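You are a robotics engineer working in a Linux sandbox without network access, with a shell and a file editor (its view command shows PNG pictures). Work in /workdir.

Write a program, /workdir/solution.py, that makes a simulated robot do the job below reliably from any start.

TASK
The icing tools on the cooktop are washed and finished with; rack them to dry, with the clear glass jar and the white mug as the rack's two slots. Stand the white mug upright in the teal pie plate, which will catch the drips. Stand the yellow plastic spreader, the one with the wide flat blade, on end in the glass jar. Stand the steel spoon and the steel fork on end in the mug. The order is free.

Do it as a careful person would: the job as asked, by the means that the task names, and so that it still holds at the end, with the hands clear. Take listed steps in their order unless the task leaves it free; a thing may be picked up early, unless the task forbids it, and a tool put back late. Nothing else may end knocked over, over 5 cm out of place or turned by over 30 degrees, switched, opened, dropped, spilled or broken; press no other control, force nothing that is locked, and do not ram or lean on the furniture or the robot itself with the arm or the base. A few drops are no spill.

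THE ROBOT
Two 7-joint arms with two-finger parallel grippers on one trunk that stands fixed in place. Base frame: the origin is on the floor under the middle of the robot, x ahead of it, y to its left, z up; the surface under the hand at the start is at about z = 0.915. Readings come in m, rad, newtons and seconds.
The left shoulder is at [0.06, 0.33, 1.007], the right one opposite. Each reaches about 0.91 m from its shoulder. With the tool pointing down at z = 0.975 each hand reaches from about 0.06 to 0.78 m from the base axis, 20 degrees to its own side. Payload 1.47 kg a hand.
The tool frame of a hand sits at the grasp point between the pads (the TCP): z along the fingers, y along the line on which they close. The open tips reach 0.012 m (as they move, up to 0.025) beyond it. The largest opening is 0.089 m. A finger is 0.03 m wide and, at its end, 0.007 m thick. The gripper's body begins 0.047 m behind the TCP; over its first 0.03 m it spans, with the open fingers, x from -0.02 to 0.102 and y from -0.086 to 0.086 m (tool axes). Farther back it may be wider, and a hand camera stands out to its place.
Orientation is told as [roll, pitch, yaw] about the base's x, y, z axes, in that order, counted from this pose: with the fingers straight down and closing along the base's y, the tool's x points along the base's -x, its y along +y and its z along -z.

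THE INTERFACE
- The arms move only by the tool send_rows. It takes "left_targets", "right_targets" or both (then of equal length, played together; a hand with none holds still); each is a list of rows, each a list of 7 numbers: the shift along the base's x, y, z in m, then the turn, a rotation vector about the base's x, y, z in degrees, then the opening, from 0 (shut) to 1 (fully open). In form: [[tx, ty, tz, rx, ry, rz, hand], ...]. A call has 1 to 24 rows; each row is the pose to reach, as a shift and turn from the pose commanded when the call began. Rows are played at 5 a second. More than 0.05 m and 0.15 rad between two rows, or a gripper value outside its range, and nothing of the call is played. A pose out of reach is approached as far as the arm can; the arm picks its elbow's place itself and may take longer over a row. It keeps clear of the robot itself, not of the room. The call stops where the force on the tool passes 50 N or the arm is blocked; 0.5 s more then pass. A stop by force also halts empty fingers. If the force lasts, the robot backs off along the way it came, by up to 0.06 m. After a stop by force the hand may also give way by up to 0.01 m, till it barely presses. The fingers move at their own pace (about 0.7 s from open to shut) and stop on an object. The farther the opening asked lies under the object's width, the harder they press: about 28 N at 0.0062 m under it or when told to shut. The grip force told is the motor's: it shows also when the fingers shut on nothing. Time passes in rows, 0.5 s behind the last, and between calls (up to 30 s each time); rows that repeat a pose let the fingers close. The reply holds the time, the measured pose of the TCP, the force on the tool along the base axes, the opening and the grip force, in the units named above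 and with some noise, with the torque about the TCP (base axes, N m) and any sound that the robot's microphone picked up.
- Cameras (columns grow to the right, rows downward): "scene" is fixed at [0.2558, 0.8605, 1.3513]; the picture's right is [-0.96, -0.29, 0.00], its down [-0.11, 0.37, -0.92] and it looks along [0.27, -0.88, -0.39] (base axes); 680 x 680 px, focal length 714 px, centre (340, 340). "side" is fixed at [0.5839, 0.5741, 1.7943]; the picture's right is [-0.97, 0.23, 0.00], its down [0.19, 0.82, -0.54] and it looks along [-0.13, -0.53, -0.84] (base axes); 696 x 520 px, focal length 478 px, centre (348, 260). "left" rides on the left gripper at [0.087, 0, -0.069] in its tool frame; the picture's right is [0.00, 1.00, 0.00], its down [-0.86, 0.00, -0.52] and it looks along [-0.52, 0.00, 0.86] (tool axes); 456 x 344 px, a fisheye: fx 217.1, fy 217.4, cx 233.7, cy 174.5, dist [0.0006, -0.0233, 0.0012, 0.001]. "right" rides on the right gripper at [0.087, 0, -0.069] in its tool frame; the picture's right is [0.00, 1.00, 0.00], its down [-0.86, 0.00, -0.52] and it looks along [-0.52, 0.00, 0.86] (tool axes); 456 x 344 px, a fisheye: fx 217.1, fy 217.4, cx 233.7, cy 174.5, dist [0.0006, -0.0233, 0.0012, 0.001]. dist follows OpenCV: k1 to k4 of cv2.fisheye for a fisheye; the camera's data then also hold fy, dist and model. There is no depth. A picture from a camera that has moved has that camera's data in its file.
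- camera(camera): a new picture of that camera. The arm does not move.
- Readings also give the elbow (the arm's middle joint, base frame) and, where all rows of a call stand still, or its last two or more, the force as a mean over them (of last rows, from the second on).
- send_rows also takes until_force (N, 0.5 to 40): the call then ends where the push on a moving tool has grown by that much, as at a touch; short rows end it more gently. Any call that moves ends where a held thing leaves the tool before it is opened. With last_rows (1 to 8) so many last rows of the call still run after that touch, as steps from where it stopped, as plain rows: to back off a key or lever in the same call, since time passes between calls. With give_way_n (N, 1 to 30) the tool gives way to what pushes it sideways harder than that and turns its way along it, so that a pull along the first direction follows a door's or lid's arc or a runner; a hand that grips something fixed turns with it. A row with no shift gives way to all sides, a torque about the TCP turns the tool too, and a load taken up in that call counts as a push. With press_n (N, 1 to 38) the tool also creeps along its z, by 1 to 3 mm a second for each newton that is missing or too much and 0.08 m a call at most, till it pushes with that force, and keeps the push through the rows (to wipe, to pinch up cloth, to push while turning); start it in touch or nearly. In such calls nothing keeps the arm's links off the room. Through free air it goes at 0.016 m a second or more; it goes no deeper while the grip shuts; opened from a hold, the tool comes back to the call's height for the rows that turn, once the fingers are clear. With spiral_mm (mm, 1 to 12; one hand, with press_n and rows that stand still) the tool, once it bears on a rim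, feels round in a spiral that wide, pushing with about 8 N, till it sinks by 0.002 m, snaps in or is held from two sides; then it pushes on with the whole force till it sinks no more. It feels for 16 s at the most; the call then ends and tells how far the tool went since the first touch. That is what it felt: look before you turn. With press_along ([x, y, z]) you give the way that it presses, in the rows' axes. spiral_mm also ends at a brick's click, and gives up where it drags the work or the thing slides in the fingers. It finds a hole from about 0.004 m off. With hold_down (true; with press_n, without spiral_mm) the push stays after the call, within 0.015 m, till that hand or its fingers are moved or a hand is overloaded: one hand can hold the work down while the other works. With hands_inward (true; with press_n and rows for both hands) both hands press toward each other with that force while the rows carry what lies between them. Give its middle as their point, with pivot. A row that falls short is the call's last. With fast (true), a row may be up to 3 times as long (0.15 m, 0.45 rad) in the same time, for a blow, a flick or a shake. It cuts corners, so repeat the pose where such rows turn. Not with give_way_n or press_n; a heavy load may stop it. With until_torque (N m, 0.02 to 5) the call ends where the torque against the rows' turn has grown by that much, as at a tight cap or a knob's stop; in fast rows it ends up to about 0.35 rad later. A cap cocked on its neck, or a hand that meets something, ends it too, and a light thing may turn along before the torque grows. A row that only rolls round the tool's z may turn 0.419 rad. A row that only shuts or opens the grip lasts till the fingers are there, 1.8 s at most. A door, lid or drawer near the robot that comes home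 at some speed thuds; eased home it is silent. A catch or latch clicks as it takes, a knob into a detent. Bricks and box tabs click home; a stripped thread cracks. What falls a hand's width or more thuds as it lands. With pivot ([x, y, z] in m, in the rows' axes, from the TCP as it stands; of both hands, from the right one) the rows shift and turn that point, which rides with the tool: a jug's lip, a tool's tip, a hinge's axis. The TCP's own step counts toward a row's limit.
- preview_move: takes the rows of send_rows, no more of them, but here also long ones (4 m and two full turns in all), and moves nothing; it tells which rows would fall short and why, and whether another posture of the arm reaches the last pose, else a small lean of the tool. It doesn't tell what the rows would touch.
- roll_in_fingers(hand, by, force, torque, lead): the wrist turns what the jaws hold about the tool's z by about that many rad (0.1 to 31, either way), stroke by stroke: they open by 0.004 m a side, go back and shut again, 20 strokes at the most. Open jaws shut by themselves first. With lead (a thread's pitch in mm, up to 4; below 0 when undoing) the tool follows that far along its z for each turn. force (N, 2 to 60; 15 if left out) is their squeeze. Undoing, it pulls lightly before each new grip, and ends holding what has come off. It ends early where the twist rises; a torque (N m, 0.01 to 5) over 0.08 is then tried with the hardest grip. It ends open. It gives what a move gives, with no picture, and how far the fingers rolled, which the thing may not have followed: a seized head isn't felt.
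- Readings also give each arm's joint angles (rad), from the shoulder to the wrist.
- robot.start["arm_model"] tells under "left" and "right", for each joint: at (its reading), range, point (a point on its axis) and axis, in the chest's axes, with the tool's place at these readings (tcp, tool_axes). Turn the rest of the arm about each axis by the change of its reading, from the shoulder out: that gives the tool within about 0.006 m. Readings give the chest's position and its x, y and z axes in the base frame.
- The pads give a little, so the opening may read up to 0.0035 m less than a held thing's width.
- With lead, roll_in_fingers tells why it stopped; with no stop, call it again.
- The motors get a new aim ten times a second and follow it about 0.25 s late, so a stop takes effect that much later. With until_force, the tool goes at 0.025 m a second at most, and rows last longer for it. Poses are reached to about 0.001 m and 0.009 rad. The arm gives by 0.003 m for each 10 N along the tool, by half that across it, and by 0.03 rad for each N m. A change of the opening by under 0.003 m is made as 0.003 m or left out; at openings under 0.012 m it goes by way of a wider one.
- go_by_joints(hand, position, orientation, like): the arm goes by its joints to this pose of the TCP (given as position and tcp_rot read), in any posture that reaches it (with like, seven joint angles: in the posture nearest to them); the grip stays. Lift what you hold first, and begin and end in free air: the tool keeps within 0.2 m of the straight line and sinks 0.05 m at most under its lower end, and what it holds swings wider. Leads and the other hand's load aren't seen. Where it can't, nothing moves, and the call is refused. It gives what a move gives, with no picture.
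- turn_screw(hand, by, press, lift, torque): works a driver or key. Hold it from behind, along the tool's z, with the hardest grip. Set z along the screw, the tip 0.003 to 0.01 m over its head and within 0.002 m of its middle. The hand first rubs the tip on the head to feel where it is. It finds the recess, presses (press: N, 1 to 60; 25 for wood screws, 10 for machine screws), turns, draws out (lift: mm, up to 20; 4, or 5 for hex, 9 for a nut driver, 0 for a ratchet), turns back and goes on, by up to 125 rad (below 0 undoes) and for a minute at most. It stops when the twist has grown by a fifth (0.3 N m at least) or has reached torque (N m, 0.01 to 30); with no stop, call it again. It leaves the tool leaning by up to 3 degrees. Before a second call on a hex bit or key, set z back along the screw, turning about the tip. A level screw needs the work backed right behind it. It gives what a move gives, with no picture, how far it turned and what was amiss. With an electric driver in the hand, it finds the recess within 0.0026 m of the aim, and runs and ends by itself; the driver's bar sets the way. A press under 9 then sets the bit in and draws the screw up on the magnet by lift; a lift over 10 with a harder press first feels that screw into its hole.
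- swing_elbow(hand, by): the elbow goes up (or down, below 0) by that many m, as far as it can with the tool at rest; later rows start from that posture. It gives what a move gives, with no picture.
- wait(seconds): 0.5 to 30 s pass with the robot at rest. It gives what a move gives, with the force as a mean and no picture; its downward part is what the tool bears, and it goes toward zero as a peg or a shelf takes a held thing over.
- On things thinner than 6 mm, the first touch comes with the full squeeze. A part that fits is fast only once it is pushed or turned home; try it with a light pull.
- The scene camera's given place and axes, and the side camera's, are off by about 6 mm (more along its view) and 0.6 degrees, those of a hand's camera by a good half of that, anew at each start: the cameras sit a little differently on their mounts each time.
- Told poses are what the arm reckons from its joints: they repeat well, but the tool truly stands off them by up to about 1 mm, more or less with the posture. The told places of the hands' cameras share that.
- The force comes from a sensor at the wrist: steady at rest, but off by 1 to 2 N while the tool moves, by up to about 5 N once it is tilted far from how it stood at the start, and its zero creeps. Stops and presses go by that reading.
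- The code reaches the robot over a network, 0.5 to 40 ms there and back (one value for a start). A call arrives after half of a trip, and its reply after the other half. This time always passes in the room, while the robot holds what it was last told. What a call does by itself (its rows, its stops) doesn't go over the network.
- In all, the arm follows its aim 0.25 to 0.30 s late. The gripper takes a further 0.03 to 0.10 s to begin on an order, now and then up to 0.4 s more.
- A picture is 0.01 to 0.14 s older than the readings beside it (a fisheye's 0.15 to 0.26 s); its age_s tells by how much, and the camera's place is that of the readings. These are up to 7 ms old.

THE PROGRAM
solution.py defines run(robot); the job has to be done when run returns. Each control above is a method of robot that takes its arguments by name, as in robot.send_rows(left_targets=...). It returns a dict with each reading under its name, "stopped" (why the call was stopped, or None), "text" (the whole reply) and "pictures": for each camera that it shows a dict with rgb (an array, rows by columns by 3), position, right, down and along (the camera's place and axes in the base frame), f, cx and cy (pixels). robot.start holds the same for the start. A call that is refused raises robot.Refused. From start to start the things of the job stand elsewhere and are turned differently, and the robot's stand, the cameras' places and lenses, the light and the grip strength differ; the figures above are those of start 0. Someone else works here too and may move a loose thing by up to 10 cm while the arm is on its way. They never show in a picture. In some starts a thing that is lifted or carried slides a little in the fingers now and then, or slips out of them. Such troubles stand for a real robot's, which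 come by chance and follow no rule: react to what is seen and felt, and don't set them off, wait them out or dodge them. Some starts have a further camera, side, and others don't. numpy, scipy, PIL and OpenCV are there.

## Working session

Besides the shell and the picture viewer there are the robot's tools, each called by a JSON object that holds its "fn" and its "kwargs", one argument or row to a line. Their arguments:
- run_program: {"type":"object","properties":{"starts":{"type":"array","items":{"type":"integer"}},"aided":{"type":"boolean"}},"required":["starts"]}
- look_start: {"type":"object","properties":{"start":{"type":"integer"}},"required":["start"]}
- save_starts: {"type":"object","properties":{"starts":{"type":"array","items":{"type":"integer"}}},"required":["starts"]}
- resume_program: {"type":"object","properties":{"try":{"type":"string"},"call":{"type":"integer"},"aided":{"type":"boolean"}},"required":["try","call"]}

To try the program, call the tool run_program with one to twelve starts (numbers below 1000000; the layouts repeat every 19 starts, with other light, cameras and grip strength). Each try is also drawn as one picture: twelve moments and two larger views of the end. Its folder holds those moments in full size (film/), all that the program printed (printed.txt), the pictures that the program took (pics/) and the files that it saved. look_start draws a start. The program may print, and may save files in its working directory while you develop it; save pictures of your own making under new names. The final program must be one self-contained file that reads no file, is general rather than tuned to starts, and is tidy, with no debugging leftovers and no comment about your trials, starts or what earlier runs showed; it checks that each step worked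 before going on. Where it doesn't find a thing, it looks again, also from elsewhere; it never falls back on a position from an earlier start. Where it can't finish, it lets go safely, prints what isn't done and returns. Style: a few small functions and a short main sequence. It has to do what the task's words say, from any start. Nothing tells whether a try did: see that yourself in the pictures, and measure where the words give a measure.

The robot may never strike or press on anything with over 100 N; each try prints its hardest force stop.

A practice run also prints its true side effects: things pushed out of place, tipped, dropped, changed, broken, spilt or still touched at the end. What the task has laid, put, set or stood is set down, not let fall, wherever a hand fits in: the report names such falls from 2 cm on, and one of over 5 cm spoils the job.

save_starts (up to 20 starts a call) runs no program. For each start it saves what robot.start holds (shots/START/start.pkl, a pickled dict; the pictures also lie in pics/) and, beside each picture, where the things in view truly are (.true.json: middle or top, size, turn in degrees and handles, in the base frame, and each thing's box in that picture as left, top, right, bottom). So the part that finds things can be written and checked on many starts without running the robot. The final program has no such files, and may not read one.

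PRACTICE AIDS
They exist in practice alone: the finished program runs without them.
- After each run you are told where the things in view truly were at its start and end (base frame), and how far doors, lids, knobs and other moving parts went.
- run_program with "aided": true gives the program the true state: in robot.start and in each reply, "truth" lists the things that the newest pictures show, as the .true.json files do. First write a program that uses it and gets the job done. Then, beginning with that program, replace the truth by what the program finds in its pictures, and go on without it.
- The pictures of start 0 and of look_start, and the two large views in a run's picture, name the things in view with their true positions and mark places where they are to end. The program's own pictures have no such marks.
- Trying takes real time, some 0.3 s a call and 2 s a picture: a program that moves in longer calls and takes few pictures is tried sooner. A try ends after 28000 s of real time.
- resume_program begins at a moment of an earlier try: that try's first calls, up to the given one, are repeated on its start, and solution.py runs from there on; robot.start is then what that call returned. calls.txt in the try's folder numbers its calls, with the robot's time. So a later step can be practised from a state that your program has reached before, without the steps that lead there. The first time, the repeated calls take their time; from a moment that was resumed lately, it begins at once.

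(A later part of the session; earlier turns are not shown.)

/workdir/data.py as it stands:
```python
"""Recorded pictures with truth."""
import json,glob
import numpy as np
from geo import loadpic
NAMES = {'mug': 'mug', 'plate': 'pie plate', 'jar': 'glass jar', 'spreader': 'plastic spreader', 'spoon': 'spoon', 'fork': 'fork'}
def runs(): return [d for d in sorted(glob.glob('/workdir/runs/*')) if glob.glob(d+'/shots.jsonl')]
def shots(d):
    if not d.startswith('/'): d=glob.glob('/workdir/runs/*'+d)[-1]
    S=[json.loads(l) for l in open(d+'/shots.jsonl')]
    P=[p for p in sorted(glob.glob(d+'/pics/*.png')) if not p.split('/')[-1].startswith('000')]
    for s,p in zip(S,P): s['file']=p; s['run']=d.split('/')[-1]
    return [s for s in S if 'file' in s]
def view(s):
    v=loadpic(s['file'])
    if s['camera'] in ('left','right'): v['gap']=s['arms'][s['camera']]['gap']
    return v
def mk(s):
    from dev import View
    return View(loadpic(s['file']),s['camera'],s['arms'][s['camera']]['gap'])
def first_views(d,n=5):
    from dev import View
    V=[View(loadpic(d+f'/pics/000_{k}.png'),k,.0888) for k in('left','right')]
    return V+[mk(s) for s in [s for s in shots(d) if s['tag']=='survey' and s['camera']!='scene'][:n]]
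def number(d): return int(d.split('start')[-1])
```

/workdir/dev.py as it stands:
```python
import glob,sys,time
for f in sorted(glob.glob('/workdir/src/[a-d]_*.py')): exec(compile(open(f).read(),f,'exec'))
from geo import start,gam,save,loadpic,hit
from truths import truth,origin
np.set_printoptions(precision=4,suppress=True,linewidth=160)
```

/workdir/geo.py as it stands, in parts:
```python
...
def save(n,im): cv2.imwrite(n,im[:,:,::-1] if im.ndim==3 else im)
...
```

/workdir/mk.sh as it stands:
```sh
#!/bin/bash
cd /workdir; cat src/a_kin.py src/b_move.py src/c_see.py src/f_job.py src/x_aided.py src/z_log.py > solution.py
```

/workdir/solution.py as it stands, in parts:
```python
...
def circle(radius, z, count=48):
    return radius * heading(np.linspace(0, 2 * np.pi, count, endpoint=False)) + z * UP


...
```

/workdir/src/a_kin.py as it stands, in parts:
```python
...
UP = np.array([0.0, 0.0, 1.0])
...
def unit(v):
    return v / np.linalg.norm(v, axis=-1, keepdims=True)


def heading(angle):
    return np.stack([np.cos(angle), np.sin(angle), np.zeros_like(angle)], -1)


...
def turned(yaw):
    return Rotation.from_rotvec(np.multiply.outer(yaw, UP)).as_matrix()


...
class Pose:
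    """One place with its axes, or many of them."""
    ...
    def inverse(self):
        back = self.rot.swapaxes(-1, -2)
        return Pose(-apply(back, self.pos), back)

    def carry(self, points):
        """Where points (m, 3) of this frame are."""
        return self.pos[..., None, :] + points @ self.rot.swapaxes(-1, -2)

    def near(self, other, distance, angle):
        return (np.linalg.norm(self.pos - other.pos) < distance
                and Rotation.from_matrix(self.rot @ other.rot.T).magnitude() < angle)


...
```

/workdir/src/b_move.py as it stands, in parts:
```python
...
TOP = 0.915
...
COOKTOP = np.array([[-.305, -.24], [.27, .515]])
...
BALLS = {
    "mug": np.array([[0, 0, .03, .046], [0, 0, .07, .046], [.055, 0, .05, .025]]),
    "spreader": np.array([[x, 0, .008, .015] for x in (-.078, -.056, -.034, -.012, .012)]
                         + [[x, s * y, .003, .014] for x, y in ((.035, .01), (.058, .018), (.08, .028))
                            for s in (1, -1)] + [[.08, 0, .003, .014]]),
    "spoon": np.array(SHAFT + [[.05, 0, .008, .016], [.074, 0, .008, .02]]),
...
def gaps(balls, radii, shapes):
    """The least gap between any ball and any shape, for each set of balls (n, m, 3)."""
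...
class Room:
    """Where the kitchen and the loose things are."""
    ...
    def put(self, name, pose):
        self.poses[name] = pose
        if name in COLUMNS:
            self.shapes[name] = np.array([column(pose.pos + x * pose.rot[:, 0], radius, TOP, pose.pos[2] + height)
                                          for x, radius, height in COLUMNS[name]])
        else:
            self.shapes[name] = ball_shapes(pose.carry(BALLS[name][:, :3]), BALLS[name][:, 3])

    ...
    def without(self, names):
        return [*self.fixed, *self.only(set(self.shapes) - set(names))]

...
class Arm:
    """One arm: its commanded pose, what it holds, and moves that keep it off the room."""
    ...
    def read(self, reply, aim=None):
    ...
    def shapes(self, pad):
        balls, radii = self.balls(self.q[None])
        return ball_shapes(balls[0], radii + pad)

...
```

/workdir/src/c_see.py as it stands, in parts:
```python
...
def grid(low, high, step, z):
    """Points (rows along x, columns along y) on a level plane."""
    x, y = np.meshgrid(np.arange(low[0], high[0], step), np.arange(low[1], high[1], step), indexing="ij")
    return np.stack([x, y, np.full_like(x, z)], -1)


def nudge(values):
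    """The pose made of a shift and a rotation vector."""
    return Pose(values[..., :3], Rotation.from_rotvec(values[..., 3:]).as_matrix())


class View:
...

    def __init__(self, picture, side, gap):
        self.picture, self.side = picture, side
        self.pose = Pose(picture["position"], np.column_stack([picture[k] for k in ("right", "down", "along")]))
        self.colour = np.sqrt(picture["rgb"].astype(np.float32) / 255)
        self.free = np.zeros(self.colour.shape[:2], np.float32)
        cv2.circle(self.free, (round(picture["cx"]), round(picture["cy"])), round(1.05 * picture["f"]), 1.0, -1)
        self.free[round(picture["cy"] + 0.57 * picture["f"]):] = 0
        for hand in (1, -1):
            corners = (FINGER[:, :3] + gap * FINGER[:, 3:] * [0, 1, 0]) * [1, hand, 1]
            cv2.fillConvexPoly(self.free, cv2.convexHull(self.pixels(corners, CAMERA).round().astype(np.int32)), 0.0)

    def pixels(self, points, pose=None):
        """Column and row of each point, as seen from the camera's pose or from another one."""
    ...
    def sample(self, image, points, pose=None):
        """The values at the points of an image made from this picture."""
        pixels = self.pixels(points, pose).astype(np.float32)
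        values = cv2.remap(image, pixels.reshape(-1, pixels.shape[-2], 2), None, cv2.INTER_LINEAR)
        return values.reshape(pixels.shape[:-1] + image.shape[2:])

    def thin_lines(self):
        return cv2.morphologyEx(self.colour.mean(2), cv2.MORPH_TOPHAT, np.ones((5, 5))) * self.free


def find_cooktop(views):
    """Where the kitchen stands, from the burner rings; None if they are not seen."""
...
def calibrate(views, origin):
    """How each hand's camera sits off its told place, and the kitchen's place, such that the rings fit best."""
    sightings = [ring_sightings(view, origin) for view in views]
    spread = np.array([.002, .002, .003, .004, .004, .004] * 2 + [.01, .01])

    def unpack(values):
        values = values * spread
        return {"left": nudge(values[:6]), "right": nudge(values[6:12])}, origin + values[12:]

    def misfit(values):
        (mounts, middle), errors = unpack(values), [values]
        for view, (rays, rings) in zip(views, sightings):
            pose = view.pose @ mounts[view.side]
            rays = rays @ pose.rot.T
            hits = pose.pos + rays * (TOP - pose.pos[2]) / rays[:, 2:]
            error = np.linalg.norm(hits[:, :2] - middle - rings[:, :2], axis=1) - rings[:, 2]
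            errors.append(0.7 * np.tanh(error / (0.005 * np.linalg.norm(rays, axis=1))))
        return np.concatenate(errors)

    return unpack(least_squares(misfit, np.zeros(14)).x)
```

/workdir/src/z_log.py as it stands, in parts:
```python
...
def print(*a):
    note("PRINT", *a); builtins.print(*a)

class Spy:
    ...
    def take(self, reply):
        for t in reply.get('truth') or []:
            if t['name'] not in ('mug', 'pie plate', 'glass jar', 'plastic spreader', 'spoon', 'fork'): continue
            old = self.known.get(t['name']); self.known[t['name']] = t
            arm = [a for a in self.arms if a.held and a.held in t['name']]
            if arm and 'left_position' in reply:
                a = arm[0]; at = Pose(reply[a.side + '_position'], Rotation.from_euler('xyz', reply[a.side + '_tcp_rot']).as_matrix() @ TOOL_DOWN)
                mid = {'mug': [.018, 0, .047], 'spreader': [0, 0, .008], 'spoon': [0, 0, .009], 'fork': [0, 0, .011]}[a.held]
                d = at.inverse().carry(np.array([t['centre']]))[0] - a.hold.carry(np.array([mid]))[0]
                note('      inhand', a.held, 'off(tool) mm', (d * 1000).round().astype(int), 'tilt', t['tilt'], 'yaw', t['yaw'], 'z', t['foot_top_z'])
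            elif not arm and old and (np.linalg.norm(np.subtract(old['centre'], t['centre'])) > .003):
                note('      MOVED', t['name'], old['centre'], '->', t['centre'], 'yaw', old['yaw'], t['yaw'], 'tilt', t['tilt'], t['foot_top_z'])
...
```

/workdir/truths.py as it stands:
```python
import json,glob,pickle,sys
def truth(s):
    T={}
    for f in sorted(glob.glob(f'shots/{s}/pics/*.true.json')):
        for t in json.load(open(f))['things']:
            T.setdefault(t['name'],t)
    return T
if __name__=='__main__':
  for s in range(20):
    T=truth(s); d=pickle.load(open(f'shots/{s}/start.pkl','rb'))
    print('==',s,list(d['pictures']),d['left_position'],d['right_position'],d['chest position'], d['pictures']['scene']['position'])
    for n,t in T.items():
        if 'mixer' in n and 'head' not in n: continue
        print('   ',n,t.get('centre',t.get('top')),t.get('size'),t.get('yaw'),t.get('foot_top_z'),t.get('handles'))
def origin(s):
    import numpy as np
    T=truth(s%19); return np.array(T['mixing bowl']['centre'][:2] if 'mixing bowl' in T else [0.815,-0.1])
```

View /workdir/viz/o.jpg

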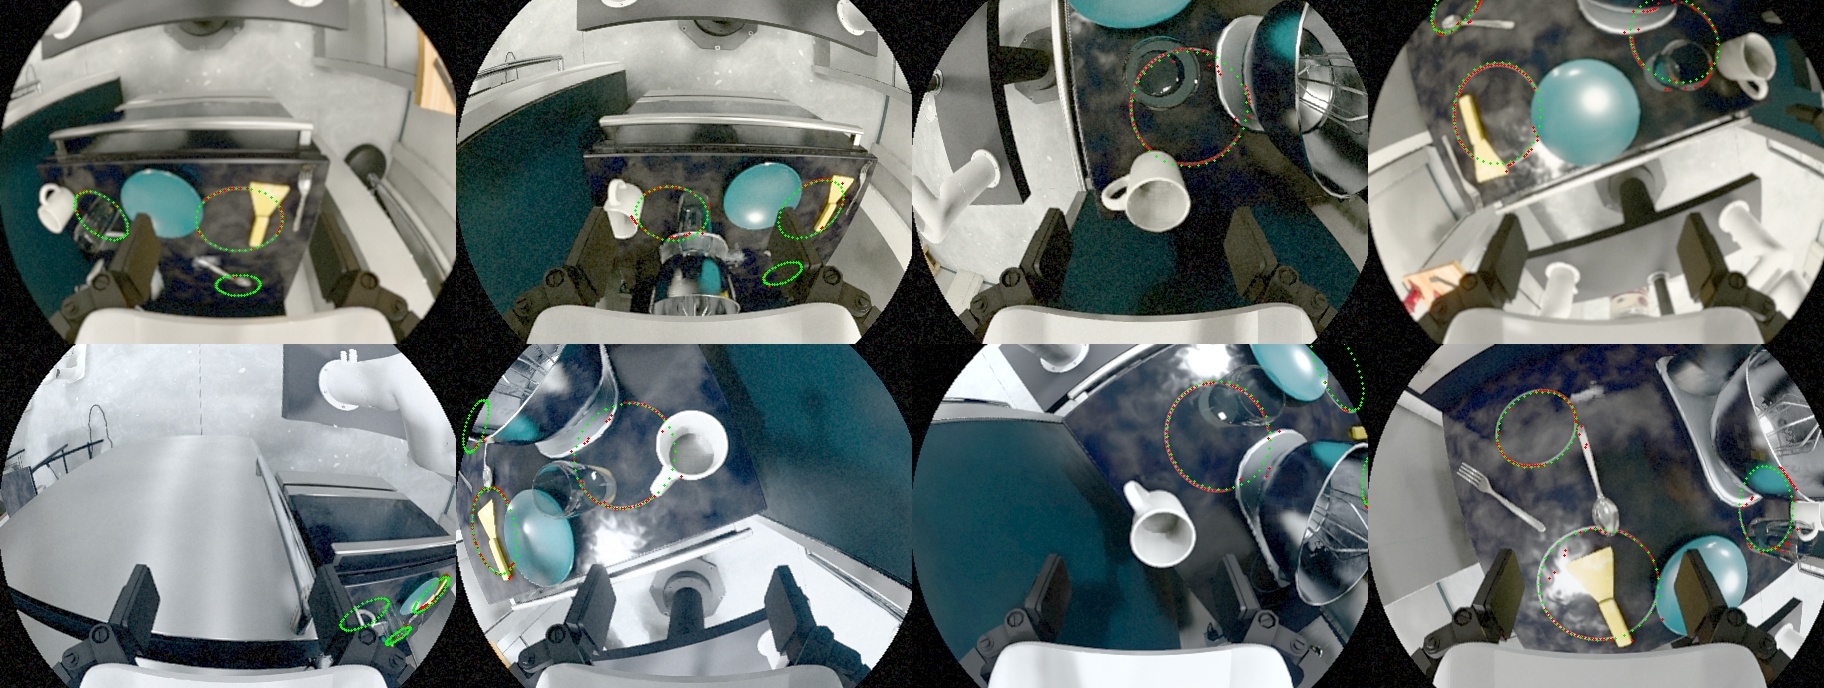

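```bash
cd /workdir && python3 - <<'E'
s=open('src/c_see.py').read()
s=s.replace('''    def __init__(self, picture, side, gap):
        self.picture, self.side = picture, side
''','''    def __init__(self, picture, side, gap, blockers=()):
        self.picture, self.side, self.blockers = picture, side, blockers
''')
s=s.replace('''    def thin_lines(self):''','''    def shows(self, points, shapes, pose=None):
        """Whether each point is in the picture with none of the shapes before it."""
        flat, eye = points.reshape(-1, 1, 3), (pose or self.pose).pos
        sight = flat + (eye - flat) * np.linspace(0.02, 0.9, 12)[:, None]
        clear = gaps(sight, 0.002, [*shapes, *self.blockers]).reshape(points.shape[:-1]) > 0
        return clear * self.sample(self.free, points, pose)

    def tinted(self, tint, point):
        """One mix of the colours, blurred to the same grain at the point however far it is."""
        blur = max(0.7, 0.0009 * self.picture["f"] / np.linalg.norm(point - self.pose.pos))
        return cv2.GaussianBlur(self.colour @ np.float32(tint), (0, 0), blur), blur

    def thin_lines(self):''')
s=s.replace('''    def misfit(values):
        (mounts''','''    def misfit(values, tolerance):
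        (mounts''').replace("(0.005 * np.linalg.norm(rays, axis=1))","(tolerance * np.linalg.norm(rays, axis=1))")
s=s.replace('''    return unpack(least_squares(misfit, np.zeros(14)).x)
''','''    values = np.zeros(14)
    for tolerance in (0.03, 0.012, 0.005):
        values = least_squares(misfit, values, args=[tolerance]).x
    return unpack(values)
''')
open('src/c_see.py','w').write(s)
E
cat > src/d_match.py <<'E'


# ---------------------------------------------------------------- finding things by their outlines

def outline(profile, face=0, spacing=0.006):
    """Points round a thing, from its half width and height along x.

    Each row has a place, the way on round the thing, and the face it borders: 1 top, -1 bottom, 0 both."""
    corners = np.vstack([np.multiply(profile, [1, -1, 1]), profile[::-1]])
    run = np.r_[0, np.linalg.norm(np.diff(corners, axis=0), axis=1).cumsum()]
    marks = np.linspace(0, run[-1], 2 * int(run[-1] / spacing) + 1)
    points = np.stack([np.interp(marks, run, values) for values in corners.T], 1)
    return np.c_[points[1::2], unit(np.diff(points[::2], axis=0)), np.full(len(points) // 2, face)]


def oval(middle, length, width, z):
    angle = np.linspace(np.pi, 0, 19)
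    return np.c_[middle + length * np.cos(angle), width * np.sin(angle), np.full(19, z)]


def hoop(radius, z, face=0, spacing=0.006):
    return outline(oval(0, radius, radius, z), face, spacing)


GREY = (.33, .34, .33)
# How each thing shows: the mix of colours that brings it out, the contrast that counts as an edge,
# and how far it can be trusted to be brighter in that mix than what is around it.
LOOKS = {"plate": ((-1, 1, 0), .03, .6), "mug": ((1, 0, 0), .08, .6), "spreader": ((.5, .5, -1), .04, .6),
         "spoon": (GREY, .06, .5), "fork": (GREY, .06, .5), "jar": (GREY, .02, 0)}
OUTLINES = {
    "plate": hoop(.09, .03, spacing=.01),
    "mug": np.vstack([hoop(.039, .093, 1), hoop(.038, .003, -1),
                      outline([[.042, .006, .08], [.062, .006, .078], [.072, .006, .06], [.073, 0, .06]], 1),
                      outline([[.042, .006, .02], [.062, .006, .022], [.072, .006, .04], [.073, 0, .04]], -1)]),
    "jar": np.vstack([hoop(.0335, .003), hoop(.031, .135)]),
    "spreader": np.vstack([outline([[-.09, 0, z], [-.09, .013, z], [.01, .013, z]], face)
                           for z, face in ((.016, 1), (0, -1))]
                          + [outline([[.01, .013, .002], [.08, .04, .002], [.09, .04, .002], [.09, 0, .002]])]),
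    "spoon": outline(np.vstack([[[-.094, 0, .002], [-.09, .006, .002], [-.07, .0065, .003], [.03, .0035, .01]],
                                oval(.0635, .0305, .0195, .016)[2:]])),
    "fork": outline([[-.0975, 0, .003], [-.094, .0055, .003], [-.07, .006, .004], [.015, .0035, .009],
                     [.04, .0125, .006], [.07, .0125, .008], [.0975, .0125, .02]])}


def edge_terms(slope, contrast):
    """A slope (a complex number) capped in strength, and the same with its direction doubled to lose its sign."""
    strength = np.abs(slope) + 1e-6
    capped = slope / (strength + contrast)
    return capped, capped * slope / strength


def agreement(terms, inward, trust):
    """From -1 to 1: how well edges run along an outline whose inner side lies toward inward."""
    return (trust * terms[0] * np.conj(inward) + (1 - trust) * terms[1] * np.conj(inward) ** 2).real


def judge(views, name, near, shapes):
    """A function that tells, for poses near the given one, how well the thing's outline fits the views."""
    (tint, contrast, trust), marks = LOOKS[name], OUTLINES[name]
    places, witnesses, total = near.carry(marks[:, :3]), [], 0.15 * len(marks)
    for view in views:
        eye = near.inverse().carry(view.pose.pos[None]) - marks[:, :3]
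        on_edge = marks[:, 6] * eye[:, 2] * (np.cross(marks[:, 3:6], UP) * eye).sum(1) <= 0
        weight = view.shows(places, shapes) * on_edge * (0.25 / np.linalg.norm(eye, axis=1)).clip(0, 1) ** 2
        if weight.any():
            image, blur = view.tinted(tint, near.pos)
            ahead = unit(view.pixels(places + 0.001 * marks[:, 3:6] @ near.rot.T) - view.pixels(places)) @ [1, 1j]
            slopes = np.dstack(np.gradient(image)[::-1]) * np.float32(2.5 * blur)
            witnesses.append((view, slopes, -1j * ahead * np.sign(eye[:, 2]), weight))
            total += weight.sum()

    def fit(poses):
        points, score = poses.carry(marks[:, :3]), np.zeros(len(poses.pos))
        for view, slopes, inward, weight in witnesses:
            score += agreement(edge_terms(view.sample(slopes, points) @ [1, 1j], contrast), inward, trust) @ weight
        return score / total

    return fit


def refine(views, name, pose, shapes, spread):
    """The pose near the given one that fits the views best, and its fit; spread is how far off it may be."""
    rng = np.random.default_rng(0)
    for scales in ((1, 0.6), (0.4, 0.25, 0.12)):
        fit = judge(views, name, pose, shapes)
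        for scale in scales:
            tries = pose @ nudge(np.vstack([np.zeros(6), rng.normal(0, scale, (int(400 * scale) + 60, 6)) * spread]))
            scores = fit(tries)
            pose = tries[scores.argmax()]
    return pose, scores.max()


def level_edges(views, name, plane, shapes):
    """The edges that the views show on a level plane, as their mean."""
    (tint, contrast, _), terms, seen = LOOKS[name], 0, 0.4
    for view in views:
        weight = cv2.resize(view.shows(plane[3::6, 3::6], shapes), plane.shape[1::-1])
        along_x, along_y = np.gradient(view.sample(view.tinted(tint, plane.mean((0, 1)))[0], plane))
        terms, seen = terms + weight * np.array(edge_terms(2 * (along_x + 1j * along_y), contrast)), seen + weight
    return terms / seen


def likely_places(views, name, low, high, base, shapes, count=4):
    """The level poses between the corners low and high where a thing's outline fits best."""
    step, marks = 0.002, OUTLINES[name]
    pad = int(np.linalg.norm(marks[:, :2], axis=1).max() / step) + 2
    heights = np.round(marks[:, 2] / 0.006) * 0.006
    planes = {z: grid(low - pad * step, high + pad * step, step, base + z) for z in set(heights)}
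    edges = {z: level_edges(views, name, plane, shapes) for z, plane in planes.items()}
    response = functools.cache(lambda z, k: agreement(edges[z], np.complex64(1j ** (k / 6)), LOOKS[name][2]))
    rows, columns = np.subtract(planes[heights[0]].shape[:2], 2 * pad)
    yaws = np.radians(np.arange(0, 360, {"plate": 360, "jar": 360, "mug": 12}.get(name, 3)))
    scores = np.zeros((len(yaws), rows, columns), np.float32)
    for score, yaw in zip(scores, yaws):
        cells = np.round(marks[:, :3] @ turned(yaw).T / step).astype(int) + pad
        inward = np.round((np.arctan2(marks[:, 4], marks[:, 3]) + yaw) * 12 / np.pi + 6).astype(int) % 24
        for (i, j, _), z, k in zip(cells, heights, inward):
            score += response(z, k)[i:i + rows, j:j + columns]
    best = scores.max(0)
    i, j = np.nonzero(best == ndimage.maximum_filter(best, 9))
    return [Pose([low[0] + i[k] * step, low[1] + j[k] * step, base], turned(yaws[scores[:, i[k], j[k]].argmax()]))
            for k in np.argsort(-best[i, j])[:count]]
E
sed -i '1i import functools\n' src/a_kin.py
cat >> data.py <<'E'
import functools
def tpose(name,t):
    from dev import Pose,turned,heading
    yaw = np.radians(t['yaw']) if name not in ('plate', 'jar') else 0.0
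    pos = np.array([*t['centre'][:2], t['foot_top_z'][0]])
    if name == 'mug': pos -= .018 * heading(yaw)
    return Pose(pos, turned(yaw))
@functools.cache
def calib(d):
    from dev import find_cooktop,calibrate
    V=first_views(d); return calibrate(V,find_cooktop(V[:2])[0])
def cview(s):
    """calibrated view with blockers"""
    from dev import Arm,Pose,ball_shapes,Room,BALLS
    v=mk(s); v.pose=v.pose@calib('/workdir/runs/'+s['run'])[0][s['camera']]; B=[]
    for side,a in s['arms'].items():
        arm=Arm.__new__(Arm); arm.side=side; arm.q=np.array(a['q']); arm.gap=a['gap']; arm.held=a['held']; arm.hold=Pose(a['hold'][0],np.array(a['hold'][1])) if a['held'] else Pose([0,0,0])
        sh=arm.shapes(0)
        if side!=s['camera']: B+=list(sh)
        elif a['held']: B+=list(sh[-len(BALLS[a['held']]):])
    v.blockers=B; return v
def troom(s):
    from dev import Room
    r=Room(calib('/workdir/runs/'+s['run'])[1]); held=[a['held'] for a in s['arms'].values()]
    for n,k in NAMES.items():
        if k in s['truth'] and n not in held and s['truth'][k]['tilt']<20: r.put(n,tpose(n,s['truth'][k]))
    return r
def err(p,t):
    d=t.rot.T@(p.pos-t.pos)*1000; R=t.rot.T@p.rot
    return d[0],d[1],np.degrees(np.arctan2(R[1,0],R[0,0]))
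E
cat > t1.py <<'E'
from data import *
from dev import *
names=sys.argv[1:] or list(NAMES)
for d in runs():
    S=[s for s in shots(d) if s['tag']=='survey' and s['camera']!='scene'][:5]; V=[cview(s) for s in S]; R=troom(S[0]); o=R.origin[:2]; line=d[-7:]
    for n in names:
        t0=time.time(); sh=R.without(['top',n,'jar','spoon','fork','spreader','plate']); T=R.poses[n]
        C=likely_places(V,n,o+COOKTOP[0],o+COOKTOP[1],TOP,sh); t1=time.time()
        F=sorted([refine(V,n,c,sh,[.003,.003,0,0,0,{'mug':.2,'plate':0,'jar':0}.get(n,.03)]) for c in C],key=lambda f:-f[1])
        riv=max([f[1] for f in F if np.linalg.norm(f[0].pos-F[0][0].pos)>.02]+[0])
        line+=' |%s %3.0f %3.0f %3.0f  %.2f/%.2f'%(n[:3],*err(F[0][0],T),F[0][1],riv)
    print(line,'%.1f %.1f'%(t1-t0,time.time()-t1))
E
time python3 t1.py
```

```text
start20 |mug  -4   2   1  0.51/0.18 |pla  -0  -1   0  0.40/0.20 |jar 165 -144   0  0.49/0.33 |spr   1  -2  -1  0.51/0.32 |spo -222  70 160  0.54/0.49 |for  -2  -0   1  0.58/0.39 1.1 0.1
start21 |mug  -2   1   2  0.52/0.15 |pla   0  -0   0  0.38/0.16 |jar  34 -196   0  0.42/0.29 |spr   1   6   1  0.25/0.14 |spo  -0   1   0  0.54/0.44 |for  -0  -1   1  0.59/0.45 1.3 0.1
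start28 |mug   0   1   1  0.45/0.14 |pla   5  -5   0  0.40/0.12 |jar -37 -138   0  0.40/0.38 |spr  -2  -0   1  0.40/0.23 |spo  -1  -2   0  0.57/0.48 |for  -1   0  -0  0.62/0.49 1.2 0.1
start30 |mug  -4   3  -4  0.42/0.14 |pla   4  -3   0  0.40/0.13 |jar  -2  -3   0  0.38/0.26 |spr  -1  -2  -1  0.47/0.31 |spo  -3   1   0  0.55/0.54 |for   1  -2  -1  0.64/0.39 1.1 0.1
start38 |mug   0   1   1  0.42/0.16 |pla   5  -3   0  0.41/0.12 |jar  24 -155   0  0.45/0.30 |spr   3  -1  -3  0.45/0.31 |spo   1   2  -0  0.54/0.51 |for  -2  -0   0  0.64/0.44 1.3 0.1
start40 |mug  -1   1   1  0.52/0.13 |pla   4  -2   0  0.41/0.09 |jar  37 -191   0  0.50/0.36 |spr  -4  -0  -1  0.40/0.25 |spo  -1   1  -1  0.50/0.40 |for   1  -1   0  0.56/0.41 1.2 0.1
start41 |mug  -1   3   1  0.53/0.14 |pla   5  -2   0  0.40/0.10 |jar  69 -141   0  0.34/0.34 |spr   2   1   2  0.38/0.20 |spo 148 324 -69  0.48/0.46 |for   1   1   0  0.63/0.46 1.2 0.1
start42 |mug  -1   2   1  0.49/0.18 |pla   2  -0   0  0.44/0.11 |jar -12 -156   0  0.32/0.28 |spr  -2  -0   0  0.35/0.19 |spo   2   0  -0  0.55/0.48 |for  -4  -3   1  0.55/0.42 1.2 0.1
start43 |mug  -1   2   1  0.47/0.16 |pla   5  -2   0  0.44/0.13 |jar -61 -178   0  0.50/0.37 |spr  -3  -2  -1  0.42/0.26 |spo  -2   0   1  0.56/0.45 |for   0   0  -0  0.60/0.48 1.2 0.1
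start44 |mug   3  -2   1  0.43/0.16 |pla   6  -1   0  0.38/0.15 |jar  -1   2   0  0.36/0.30 |spr   1  -1  -0  0.41/0.27 |spo  -2   0  -1  0.49/0.38 |for  -2  -0  -0  0.42/0.35 1.2 0.1
start47 |mug   1   1   0  0.48/0.14 |pla   4  -2   0  0.46/0.17 |jar  -0   0   0  0.41/0.37 |spr  -1  -2  -2  0.47/0.25 |spo  -1  -2   0  0.55/0.48 |for   0   1  -0  0.63/0.46 1.2 0.1
start49 |mug  -1  -1   0  0.47/0.16 |pla   4  -2   0  0.43/0.08 |jar -17 -163   0  0.40/0.34 |spr  -0  -2  -1  0.44/0.27 |spo -15 -161 -140  0.56/0.56 |for   3  -2  -1  0.67/0.40 1.1 0.1
real	1m26.814s
user	1m20.951s
sys	0m6.961s
```

```bash
cd /workdir && cat > t2.py <<'E'
from data import *
from dev import *
ang=np.linspace(0,2*np.pi,48,endpoint=False); ims=[]
for name,rs,zs in (('plate',np.arange(.06,.1,.0005),np.arange(0,.05,.001)),('mug',np.arange(.02,.05,.0005),np.arange(0,.11,.001)),('jar',np.arange(.015,.045,.0005),np.arange(-.01,.15,.001))):
    acc=np.zeros((2,2,len(zs),len(rs))); W=np.zeros((2,len(zs),len(rs)))+3
    for d in runs():
        S=[s for s in shots(d) if s['camera']!='scene']; k=[i for i,s in enumerate(S) if s['tag'].startswith('confirm')][0]
        for s in S[:k+1]:
            v=cview(s); R=troom(s); T=R.poses[name]
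            if np.linalg.norm(v.pose.pos-T.pos)>.45: continue
            im,bl=v.tinted(LOOKS[name][0],T.pos); sl=np.dstack(np.gradient(im)[::-1])*np.float32(2.5*bl)
            P=T.pos+rs[None,:,None,None]*heading(ang)+zs[:,None,None,None]*UP
            px=v.pixels(P); ah=unit(v.pixels(P+.001*heading(ang+np.pi/2))-px)@[1,1j]
            t=edge_terms(v.sample(sl,P)@[1,1j],LOOKS[name][1]); w=v.sample(v.free,P)
            near=(heading(ang)@(v.pose.pos-T.pos)>rs.mean())
            for h,m in enumerate((~near,near)):
                acc[h,0]+=(agreement(t,-1j*ah,1)*w*m).sum(-1); acc[h,1]+=(agreement(t,-1j*ah,0)*w*m).sum(-1); W[h]+=(w*m).sum(-1)
    acc/=W[:,None]
    for h in(0,1):
        for k in(0,1):
            a=acc[h,k]; mx=(np.abs(a)==ndimage.maximum_filter(np.abs(a),(9,5))); i,j=np.nonzero(mx); o=np.argsort(-np.abs(a[i,j]))[:4]
            print(name,['far','near'][h],['signed','unsigned'][k],[(round(rs[j[q]]*1000,1),round(zs[i[q]]*1000),round(a[i[q],j[q]],2)) for q in o])
            im=cv2.applyColorMap((128+a*127/(.35 if name=='jar' else .7)).clip(0,255).astype(np.uint8)[::-1],cv2.COLORMAP_JET)[...,::-1]; im=cv2.resize(im,None,fx=2,fy=4,interpolation=0)
            ims.append(np.pad(im,((644-im.shape[0],0),(0,6),(0,0))))
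save('viz/o.jpg',np.hstack(ims))
E
time python3 t2.py | sed 's/np.float64//g'
```

```text
plate far signed [((95.5), 28, (0.48)), ((87.0), 36, (0.39)), ((89.0), 29, (0.38)), ((69.0), 49, (0.14))]
plate far unsigned [((95.0), 29, (0.45)), ((90.5), 34, (0.41)), ((60.5), 49, (0.12)), ((63.0), 49, (0.12))]
plate near signed [((95.0), 29, (0.62)), ((89.5), 19, (0.49)), ((90.0), 29, (0.47)), ((84.5), 32, (-0.32))]
plate near unsigned [((95.0), 29, (0.56)), ((91.0), 31, (0.46)), ((87.0), 38, (0.31)), ((69.5), 33, (0.05))]
mug far signed [((40.0), 97, (0.72)), ((35.5), 95, (-0.34)), ((29.5), 47, (-0.25)), ((33.0), 10, (-0.22))]
mug far unsigned [((40.0), 96, (0.69)), ((34.0), 8, (0.24)), ((31.5), 24, (0.2)), ((40.5), 22, (0.18))]
mug near signed [((38.0), 4, (0.66)), ((35.0), 94, (-0.63)), ((40.0), 94, (0.49)), ((20.0), 1, (0.1))]
mug near unsigned [((38.0), 5, (0.62)), ((35.5), 95, (0.61)), ((41.0), 103, (0.53)), ((20.5), 87, (-0.05))]
jar far signed [((30.0), 9, (0.31)), ((23.0), 143, (-0.26)), ((26.5), 94, (-0.21)), ((25.0), 116, (-0.2))]
jar far unsigned [((29.0), 131, (0.4)), ((27.0), 134, (0.39)), ((32.5), 129, (0.36)), ((34.0), 117, (0.35))]
jar near signed [((34.5), 6, (0.57)), ((27.0), 136, (-0.49)), ((26.0), 23, (-0.45)), ((30.0), 39, (-0.45))]
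jar near unsigned [((34.0), 4, (0.59)), ((28.0), 32, (0.48)), ((31.0), 48, (0.44)), ((27.5), 137, (0.38))]
real	0m14.558s
user	0m16.171s
sys	0m0.814s
```

View /workdir/viz/o.jpg

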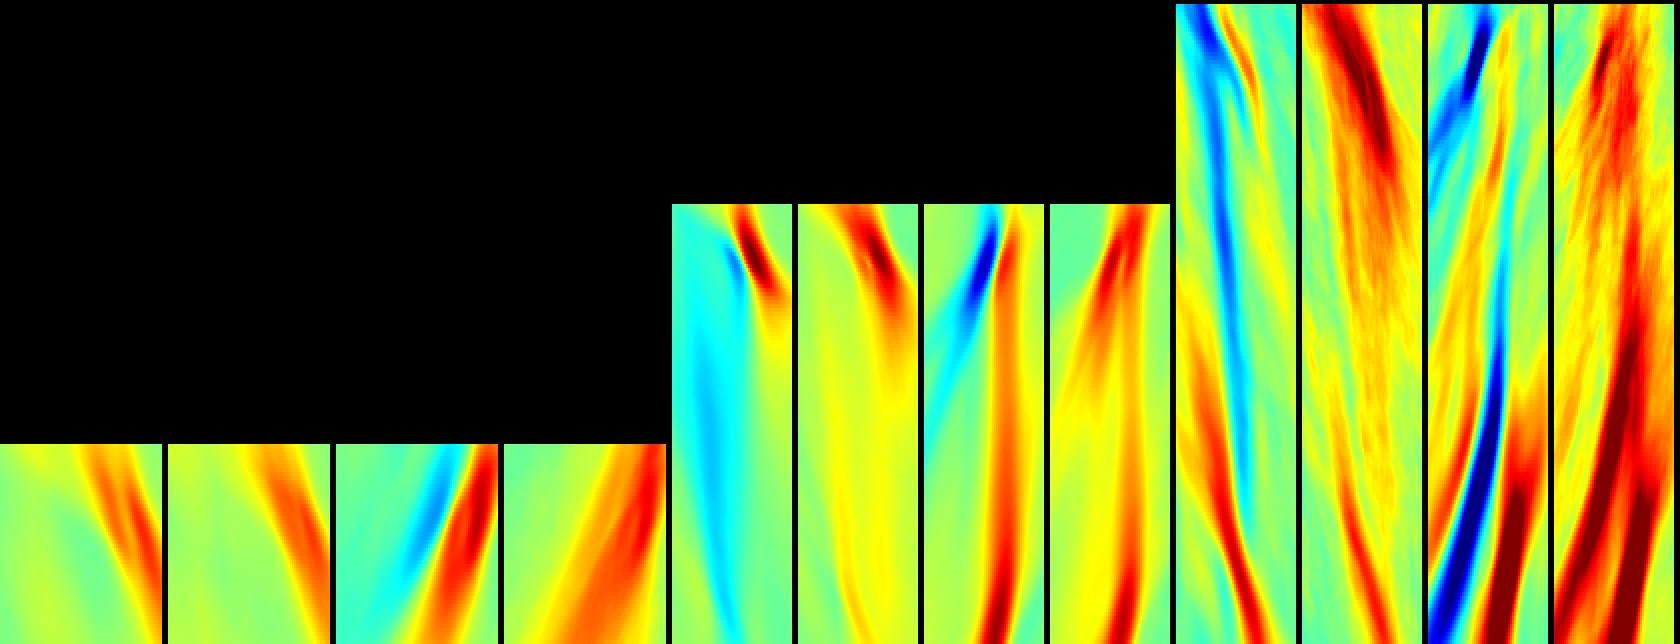

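```bash
cd /workdir && cat > t.py <<'E'
from truths import *
from data import *
import collections
for n,k in NAMES.items():
    c=collections.defaultdict(list)
    for s in range(20):
        t=truth(s).get(k)
        if t: c[str(t['size'])].append(s)
    for d in runs(): c[str(shots(d)[6]['truth'][k]['size'])].append(number(d))
    print(n,dict(c))
E
python3 t.py
```

```text
mug {'[0.116, 0.078, 0.095]': [0, 1, 2, 3, 4, 5, 6, 7, 8, 9, 10, 11, 12, 13, 14, 15, 16, 17, 18, 19, 20, 21, 28, 30, 38, 40, 41, 42, 43, 44, 47, 49]}
plate {'[0.184, 0.175, 0.03]': [0, 1, 2, 3, 4, 5, 6, 7, 8, 9, 10, 11, 12, 13, 14, 15, 16, 17, 18, 19, 20, 21, 28, 30, 38, 40, 41, 42, 43, 44, 47, 49]}
jar {'[0.068, 0.066, 0.135]': [0, 1, 2, 3, 4, 5, 6, 7, 8, 9, 10, 11, 12, 13, 14, 15, 16, 17, 18, 19, 20, 21, 28, 30, 38, 40, 41, 42, 43, 44, 47, 49]}
spreader {'[0.18, 0.08, 0.016]': [0, 1, 2, 3, 4, 5, 6, 7, 8, 9, 10, 11, 12, 13, 14, 15, 16, 17, 18, 19, 20, 21, 28, 30, 38, 40, 41, 42, 43, 44, 47, 49]}
spoon {'[0.189, 0.039, 0.018]': [0, 1, 2, 3, 4, 5, 6, 7, 8, 9, 10, 11, 12, 13, 14, 15, 16, 17, 18, 19, 20, 21, 28, 30, 38, 40, 41, 42, 43, 44, 47, 49]}
fork {'[0.195, 0.025, 0.022]': [0, 1, 2, 3, 4, 5, 6, 7, 8, 9, 10, 11, 12, 13, 14, 15, 16, 17, 18, 19, 20, 21, 28, 30, 38, 40, 41, 42, 43, 44, 47, 49]}
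```

```bash
cd /workdir && cat > t2.py <<'E'
from data import *
from dev import *
ang=np.radians(np.arange(0,360,20)); rs=np.arange(.08,.105,.0005)
for d in runs()[::2]:
    S=[s for s in shots(d) if s['camera']!='scene'][:6]; acc=0
    for s in S:
        v=cview(s); R=troom(s); T=R.poses['plate']
        im,bl=v.tinted(LOOKS['plate'][0],T.pos); sl=np.dstack(np.gradient(im)[::-1])*np.float32(2.5*bl)
        P=T.pos+rs[:,None,None]*heading(ang)+.029*UP
        px=v.pixels(P); ah=unit(v.pixels(P+.001*heading(ang+np.pi/2))-px)@[1,1j]
        acc=acc+agreement(edge_terms(v.sample(sl,P)@[1,1j],.1),-1j*ah,1)*v.sample(v.free,P)/np.linalg.norm(v.pose.pos-T.pos)**2
    print(d[-7:],s['truth']['pie plate'].get('yaw'),(rs[acc.argmax(0)]*1000).round().astype(int))
# mean rectified pictures of the tools, in their own frame
ims=[]
for n,z in (('spoon',.012),('fork',.008),('spreader',.005)):
    acc=0;W=0
    for d in runs():
        for s in shots(d):
            if s['tag']!='confirm '+n: continue
            v=cview(s); R=troom(s)
            if n not in R.poses: continue
            T=R.poses[n]; g=grid((-.045,-.11),(.045,.11),.00025,z)[...,[1,0,2]]; P=T.carry(g.reshape(-1,3)).reshape(g.shape)
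            r=v.pose.pos-P; w=v.sample(v.free,P)*(r[...,2]/np.linalg.norm(r,axis=-1))**16
            acc=acc+v.sample(v.colour,P)*w[...,None]; W=W+w[...,None]
    im=(acc/(W+1e-9)*255).astype(np.uint8)
    for m in OUTLINES[n]: cv2.circle(im,(round((m[0]+.11)/.00025),round((m[1]+.045)/.00025)),1,(255,0,0),-1)
    for x in range(-10,11,2): cv2.putText(im,str(x),(round((x/100+.11)/.00025)-4,14),0,.4,(255,255,0))
    ims.append(im)
save('viz/o.jpg',np.vstack(ims))
E
time python3 t2.py | sed 's/np.float64//g'
```

```text
start20 -169.0 [81 94 94 89 90 89 89 89 90 90 91 91 91 96 96 98 96 96]
start28 -176.0 [97 96 95 95 90 89 89 91 91 90 91 91 97 97 96 96 97 96]
start38 -90.0 [96 96 95 95 90 90 89 90 95 91 90 90 95 96 96 96 96 96]
start41 -90.0 [95 95 96 93 92 91 97 97 91 96 93 95 97 95 95 96 95 95]
start43 92.0 [95 96 95 96 90 90 90 93 94 91 92 96 95 95 95 94 95 95]
start47 -176.0 [95 94 94 94 90 89 90 90 89 90 90 90 97 96 96 95 95 95]
real	0m8.697s
user	0m14.061s
sys	0m0.407s
```

View /workdir/viz/o.jpg

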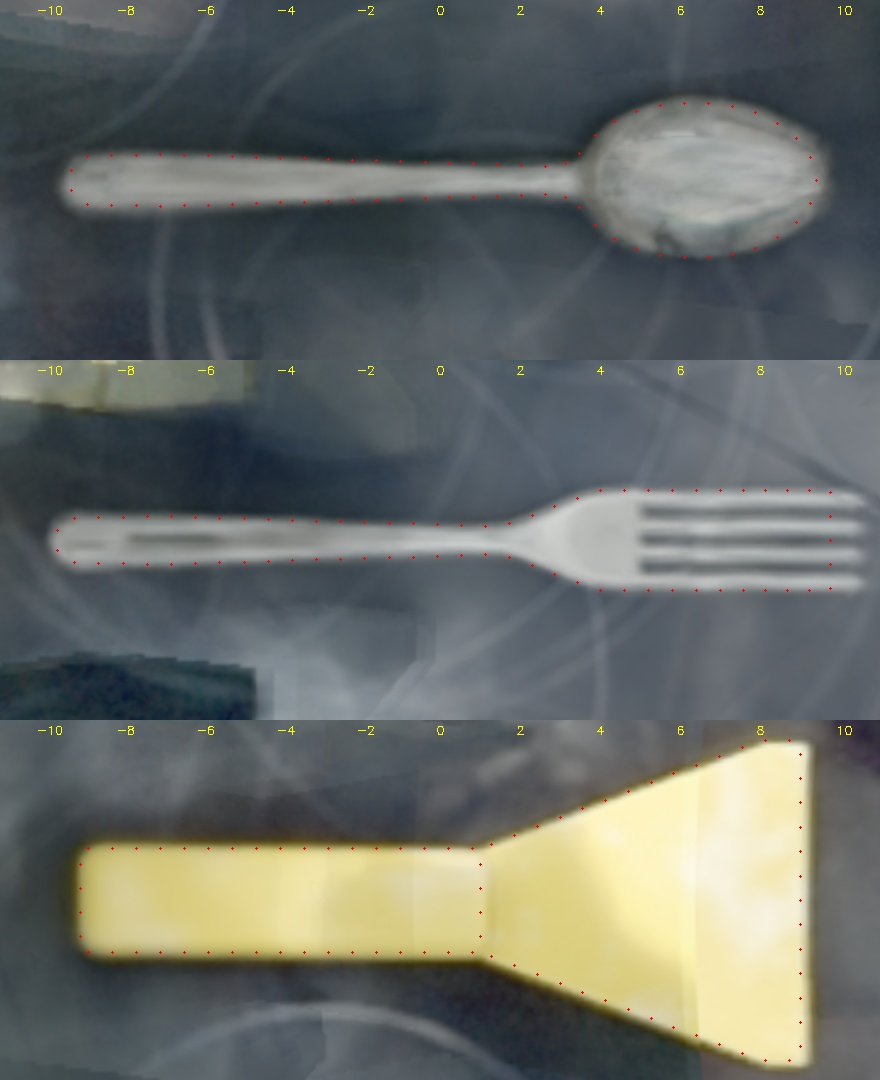

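```bash
cd /workdir && python3 - <<'E'
s=open('src/d_match.py').read()
a=s.index('def outline('); b=s.index('def oval(')
s=s[:a]+'''def outline(profile, face=0, spacing=0.006):
    """Points along both sides of a thing, from its half width and height along x.

    Each row has a place, the way on (with the brighter side to its left) and the face that it borders:
    1 for the top, -1 for the bottom, 0 for both."""
    run = np.r_[0, np.linalg.norm(np.diff(profile, axis=0), axis=1).cumsum()]
    marks = np.linspace(0, run[-1], 2 * int(run[-1] / spacing) + 1)
    points = np.stack([np.interp(marks, run, values) for values in np.transpose(profile)], 1)
    side = np.c_[points[1::2], unit(np.diff(points[::2], axis=0)), np.full(len(points) // 2, face)]
    return np.vstack([side * [1, -1, 1, 1, -1, 1, 1], side * [1, 1, 1, -1, -1, -1, 1]])


'''+s[b:]
open('src/d_match.py','w').write(s)
E
cat > t3.py <<'E'
from data import *
from dev import *
import dev,pickle
def cases(n):
    out=[]
    for d in runs():
        S=[s for s in shots(d) if s['camera']!='scene']
        for s in [s for s in S if s['tag']=='survey'][:5]+[s for s in S if s['tag']=='confirm '+n][:2]:
            R=troom(s)
            if n not in R.poses: continue
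            v=cview(s); T=R.poses[n]
            if np.linalg.norm(v.pose.pos-T.pos)<.42 and v.shows(T.carry(OUTLINES[n][:,:3]),R.fixed).mean()>.7:
                im,bl=v.tinted(LOOKS[n][0],T.pos); T=refine([v],n,T,[],[.001,.001,0,0,0,.005])[0]
                out.append((v,T,np.dstack(np.gradient(im)[::-1])*np.float32(2.5*bl)))
    return out
def ev(C,n,marks,each=False):
    acc=0;W=0
    for v,T,sl in C:
        P=T.carry(marks[:,:3]); eye=T.inverse().carry(v.pose.pos[None])-marks[:,:3]
        w=v.sample(v.free,P)*(marks[:, 6] * eye[:, 2] * (np.cross(marks[:, 3:6], UP) * eye).sum(1) <= 0)
        ah=unit(v.pixels(P+.001*marks[:,3:6]@T.rot.T)-v.pixels(P))@[1,1j]
        acc=acc+w*agreement(edge_terms(v.sample(sl,P)@[1,1j],LOOKS[n][1]),-1j*ah,LOOKS[n][2]); W=W+w
    return (acc/W) if each else acc.sum()/W.sum()
def tune(n,build,p,steps):
    C=cases(n); p=np.array(p,float); best=ev(C,n,build(p*.001)); print(n,len(C),best)
    for st in (2,1,1,.5):
        for i in range(len(p)):
            for sg in(1,-1):
                while steps[i]:
                    q=p.copy(); q[i]+=sg*st*steps[i]; e=ev(C,n,build(q*.001))
                    if e<=best+1e-4: break
                    p,best=q,e
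    print(best,p.tolist()); m=build(p*.001); print(ev(C,n,m,True)[:len(m)//2].round(2))
tune('spoon',lambda p:outline(np.vstack([[[-.096,0,p[0]],[-.092,p[1],p[0]],[-.07,p[2],p[3]],[-.02,p[4],p[5]],[.031,p[6],p[7]]],oval(.0645,p[8],p[9],p[10])[2:]]),0,.004),[2,6,7,3,5,6,4,10,31,20,16],[1,.3,.3,1,.3,1,.3,1,.5,.5,1])
tune('fork',lambda p:outline([[-.099,0,p[0]],[-.095,p[1],p[0]],[-.07,p[2],p[3]],[-.02,p[4],p[5]],[.015,p[6],p[7]],[.04,p[8],p[9]],[.07,p[8],p[10]],[.0975,p[8],p[11]]],0,.004),[3,6,6.5,4,5,7,4,9,13,6,8,20],[1,.3,.3,1,.3,1,.3,1,.3,1,1,1])
tune('spreader',lambda p:np.vstack([outline([[p[0],0,z],[p[0],p[1],z],[.01,p[1],z]],f,.004) for z,f in((p[2],1),(p[3],-1))]+[outline([[.012,p[4],p[5]],[.08,p[6],p[7]],[p[8],p[6],p[7]],[p[8],0,p[7]]],0,.004)]),[-91,14,16,0,14,2,41,2,91],[.5,.3,1,1,.3,1,.3,1,.5])
E
time python3 t3.py
```

```text
spoon 36 0.622843850876154
0.6503919529469714 [2.0, 6.3, 7.0, 0.0, 4.4, 7.0, 3.4, 15.0, 30.25, 20.0, 15.0]
[0.45 0.5  0.66 0.73 0.75 0.74 0.74 0.73 0.72 0.68 0.67 0.65 0.63 0.66 0.69 0.69 0.71 0.73 0.75 0.78 0.79 0.78 0.78 0.77 0.75 0.74 0.72 0.73 0.76 0.76 0.79
 0.78 0.73 0.6  0.51 0.58 0.55 0.55 0.52 0.55 0.55 0.5  0.53 0.53 0.52 0.53 0.61 0.55 0.64 0.59 0.47 0.61]
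fork 39 0.672595237441239
0.7189204656646263 [3.0, 6.0, 6.2, 1.0, 4.1000000000000005, 9.0, 2.8, 12.0, 12.25, 6.0, 6.0, 18.5]
[0.68 0.74 0.71 0.78 0.78 0.79 0.79 0.8  0.79 0.78 0.8  0.81 0.8  0.77 0.77 0.76 0.75 0.72 0.74 0.77 0.75 0.73 0.74 0.76 0.76 0.78 0.79 0.79 0.76 0.72 0.72
 0.7  0.66 0.67 0.66 0.66 0.62 0.61 0.51 0.51 0.6  0.66 0.68 0.62 0.64 0.62 0.68 0.66 0.63 0.62 0.62]
spreader 43 0.5603661267364728
0.5979987765685891 [-89.5, 13.7, 16.0, -1.0, 15.049999999999999, 1.0, 41.44999999999999, 6.0, 93.5]
[0.66 0.7  0.58 0.56 0.69 0.73 0.72 0.73 0.74 0.71 0.69 0.67 0.67 0.7  0.7  0.72 0.7  0.68 0.7  0.69 0.69 0.66 0.63 0.61 0.56 0.49 0.41 0.39 0.66 0.64 0.55
 0.54 0.57 0.69 0.68 0.63 0.58 0.65 0.68 0.69 0.7  0.71 0.69 0.69 0.7  0.7  0.69 0.69 0.68 0.66 0.63 0.59 0.55 0.51 0.42 0.36 0.66 0.66 0.52 0.47 0.64 0.75
 0.71 0.67 0.69 0.67 0.74 0.77 0.77 0.78 0.77 0.77 0.74 0.77 0.78 0.78 0.76 0.76 0.77 0.75 0.73 0.73 0.72 0.69 0.62 0.55 0.39 0.39]
real	0m10.318s
user	0m12.003s
sys	0m0.499s
```

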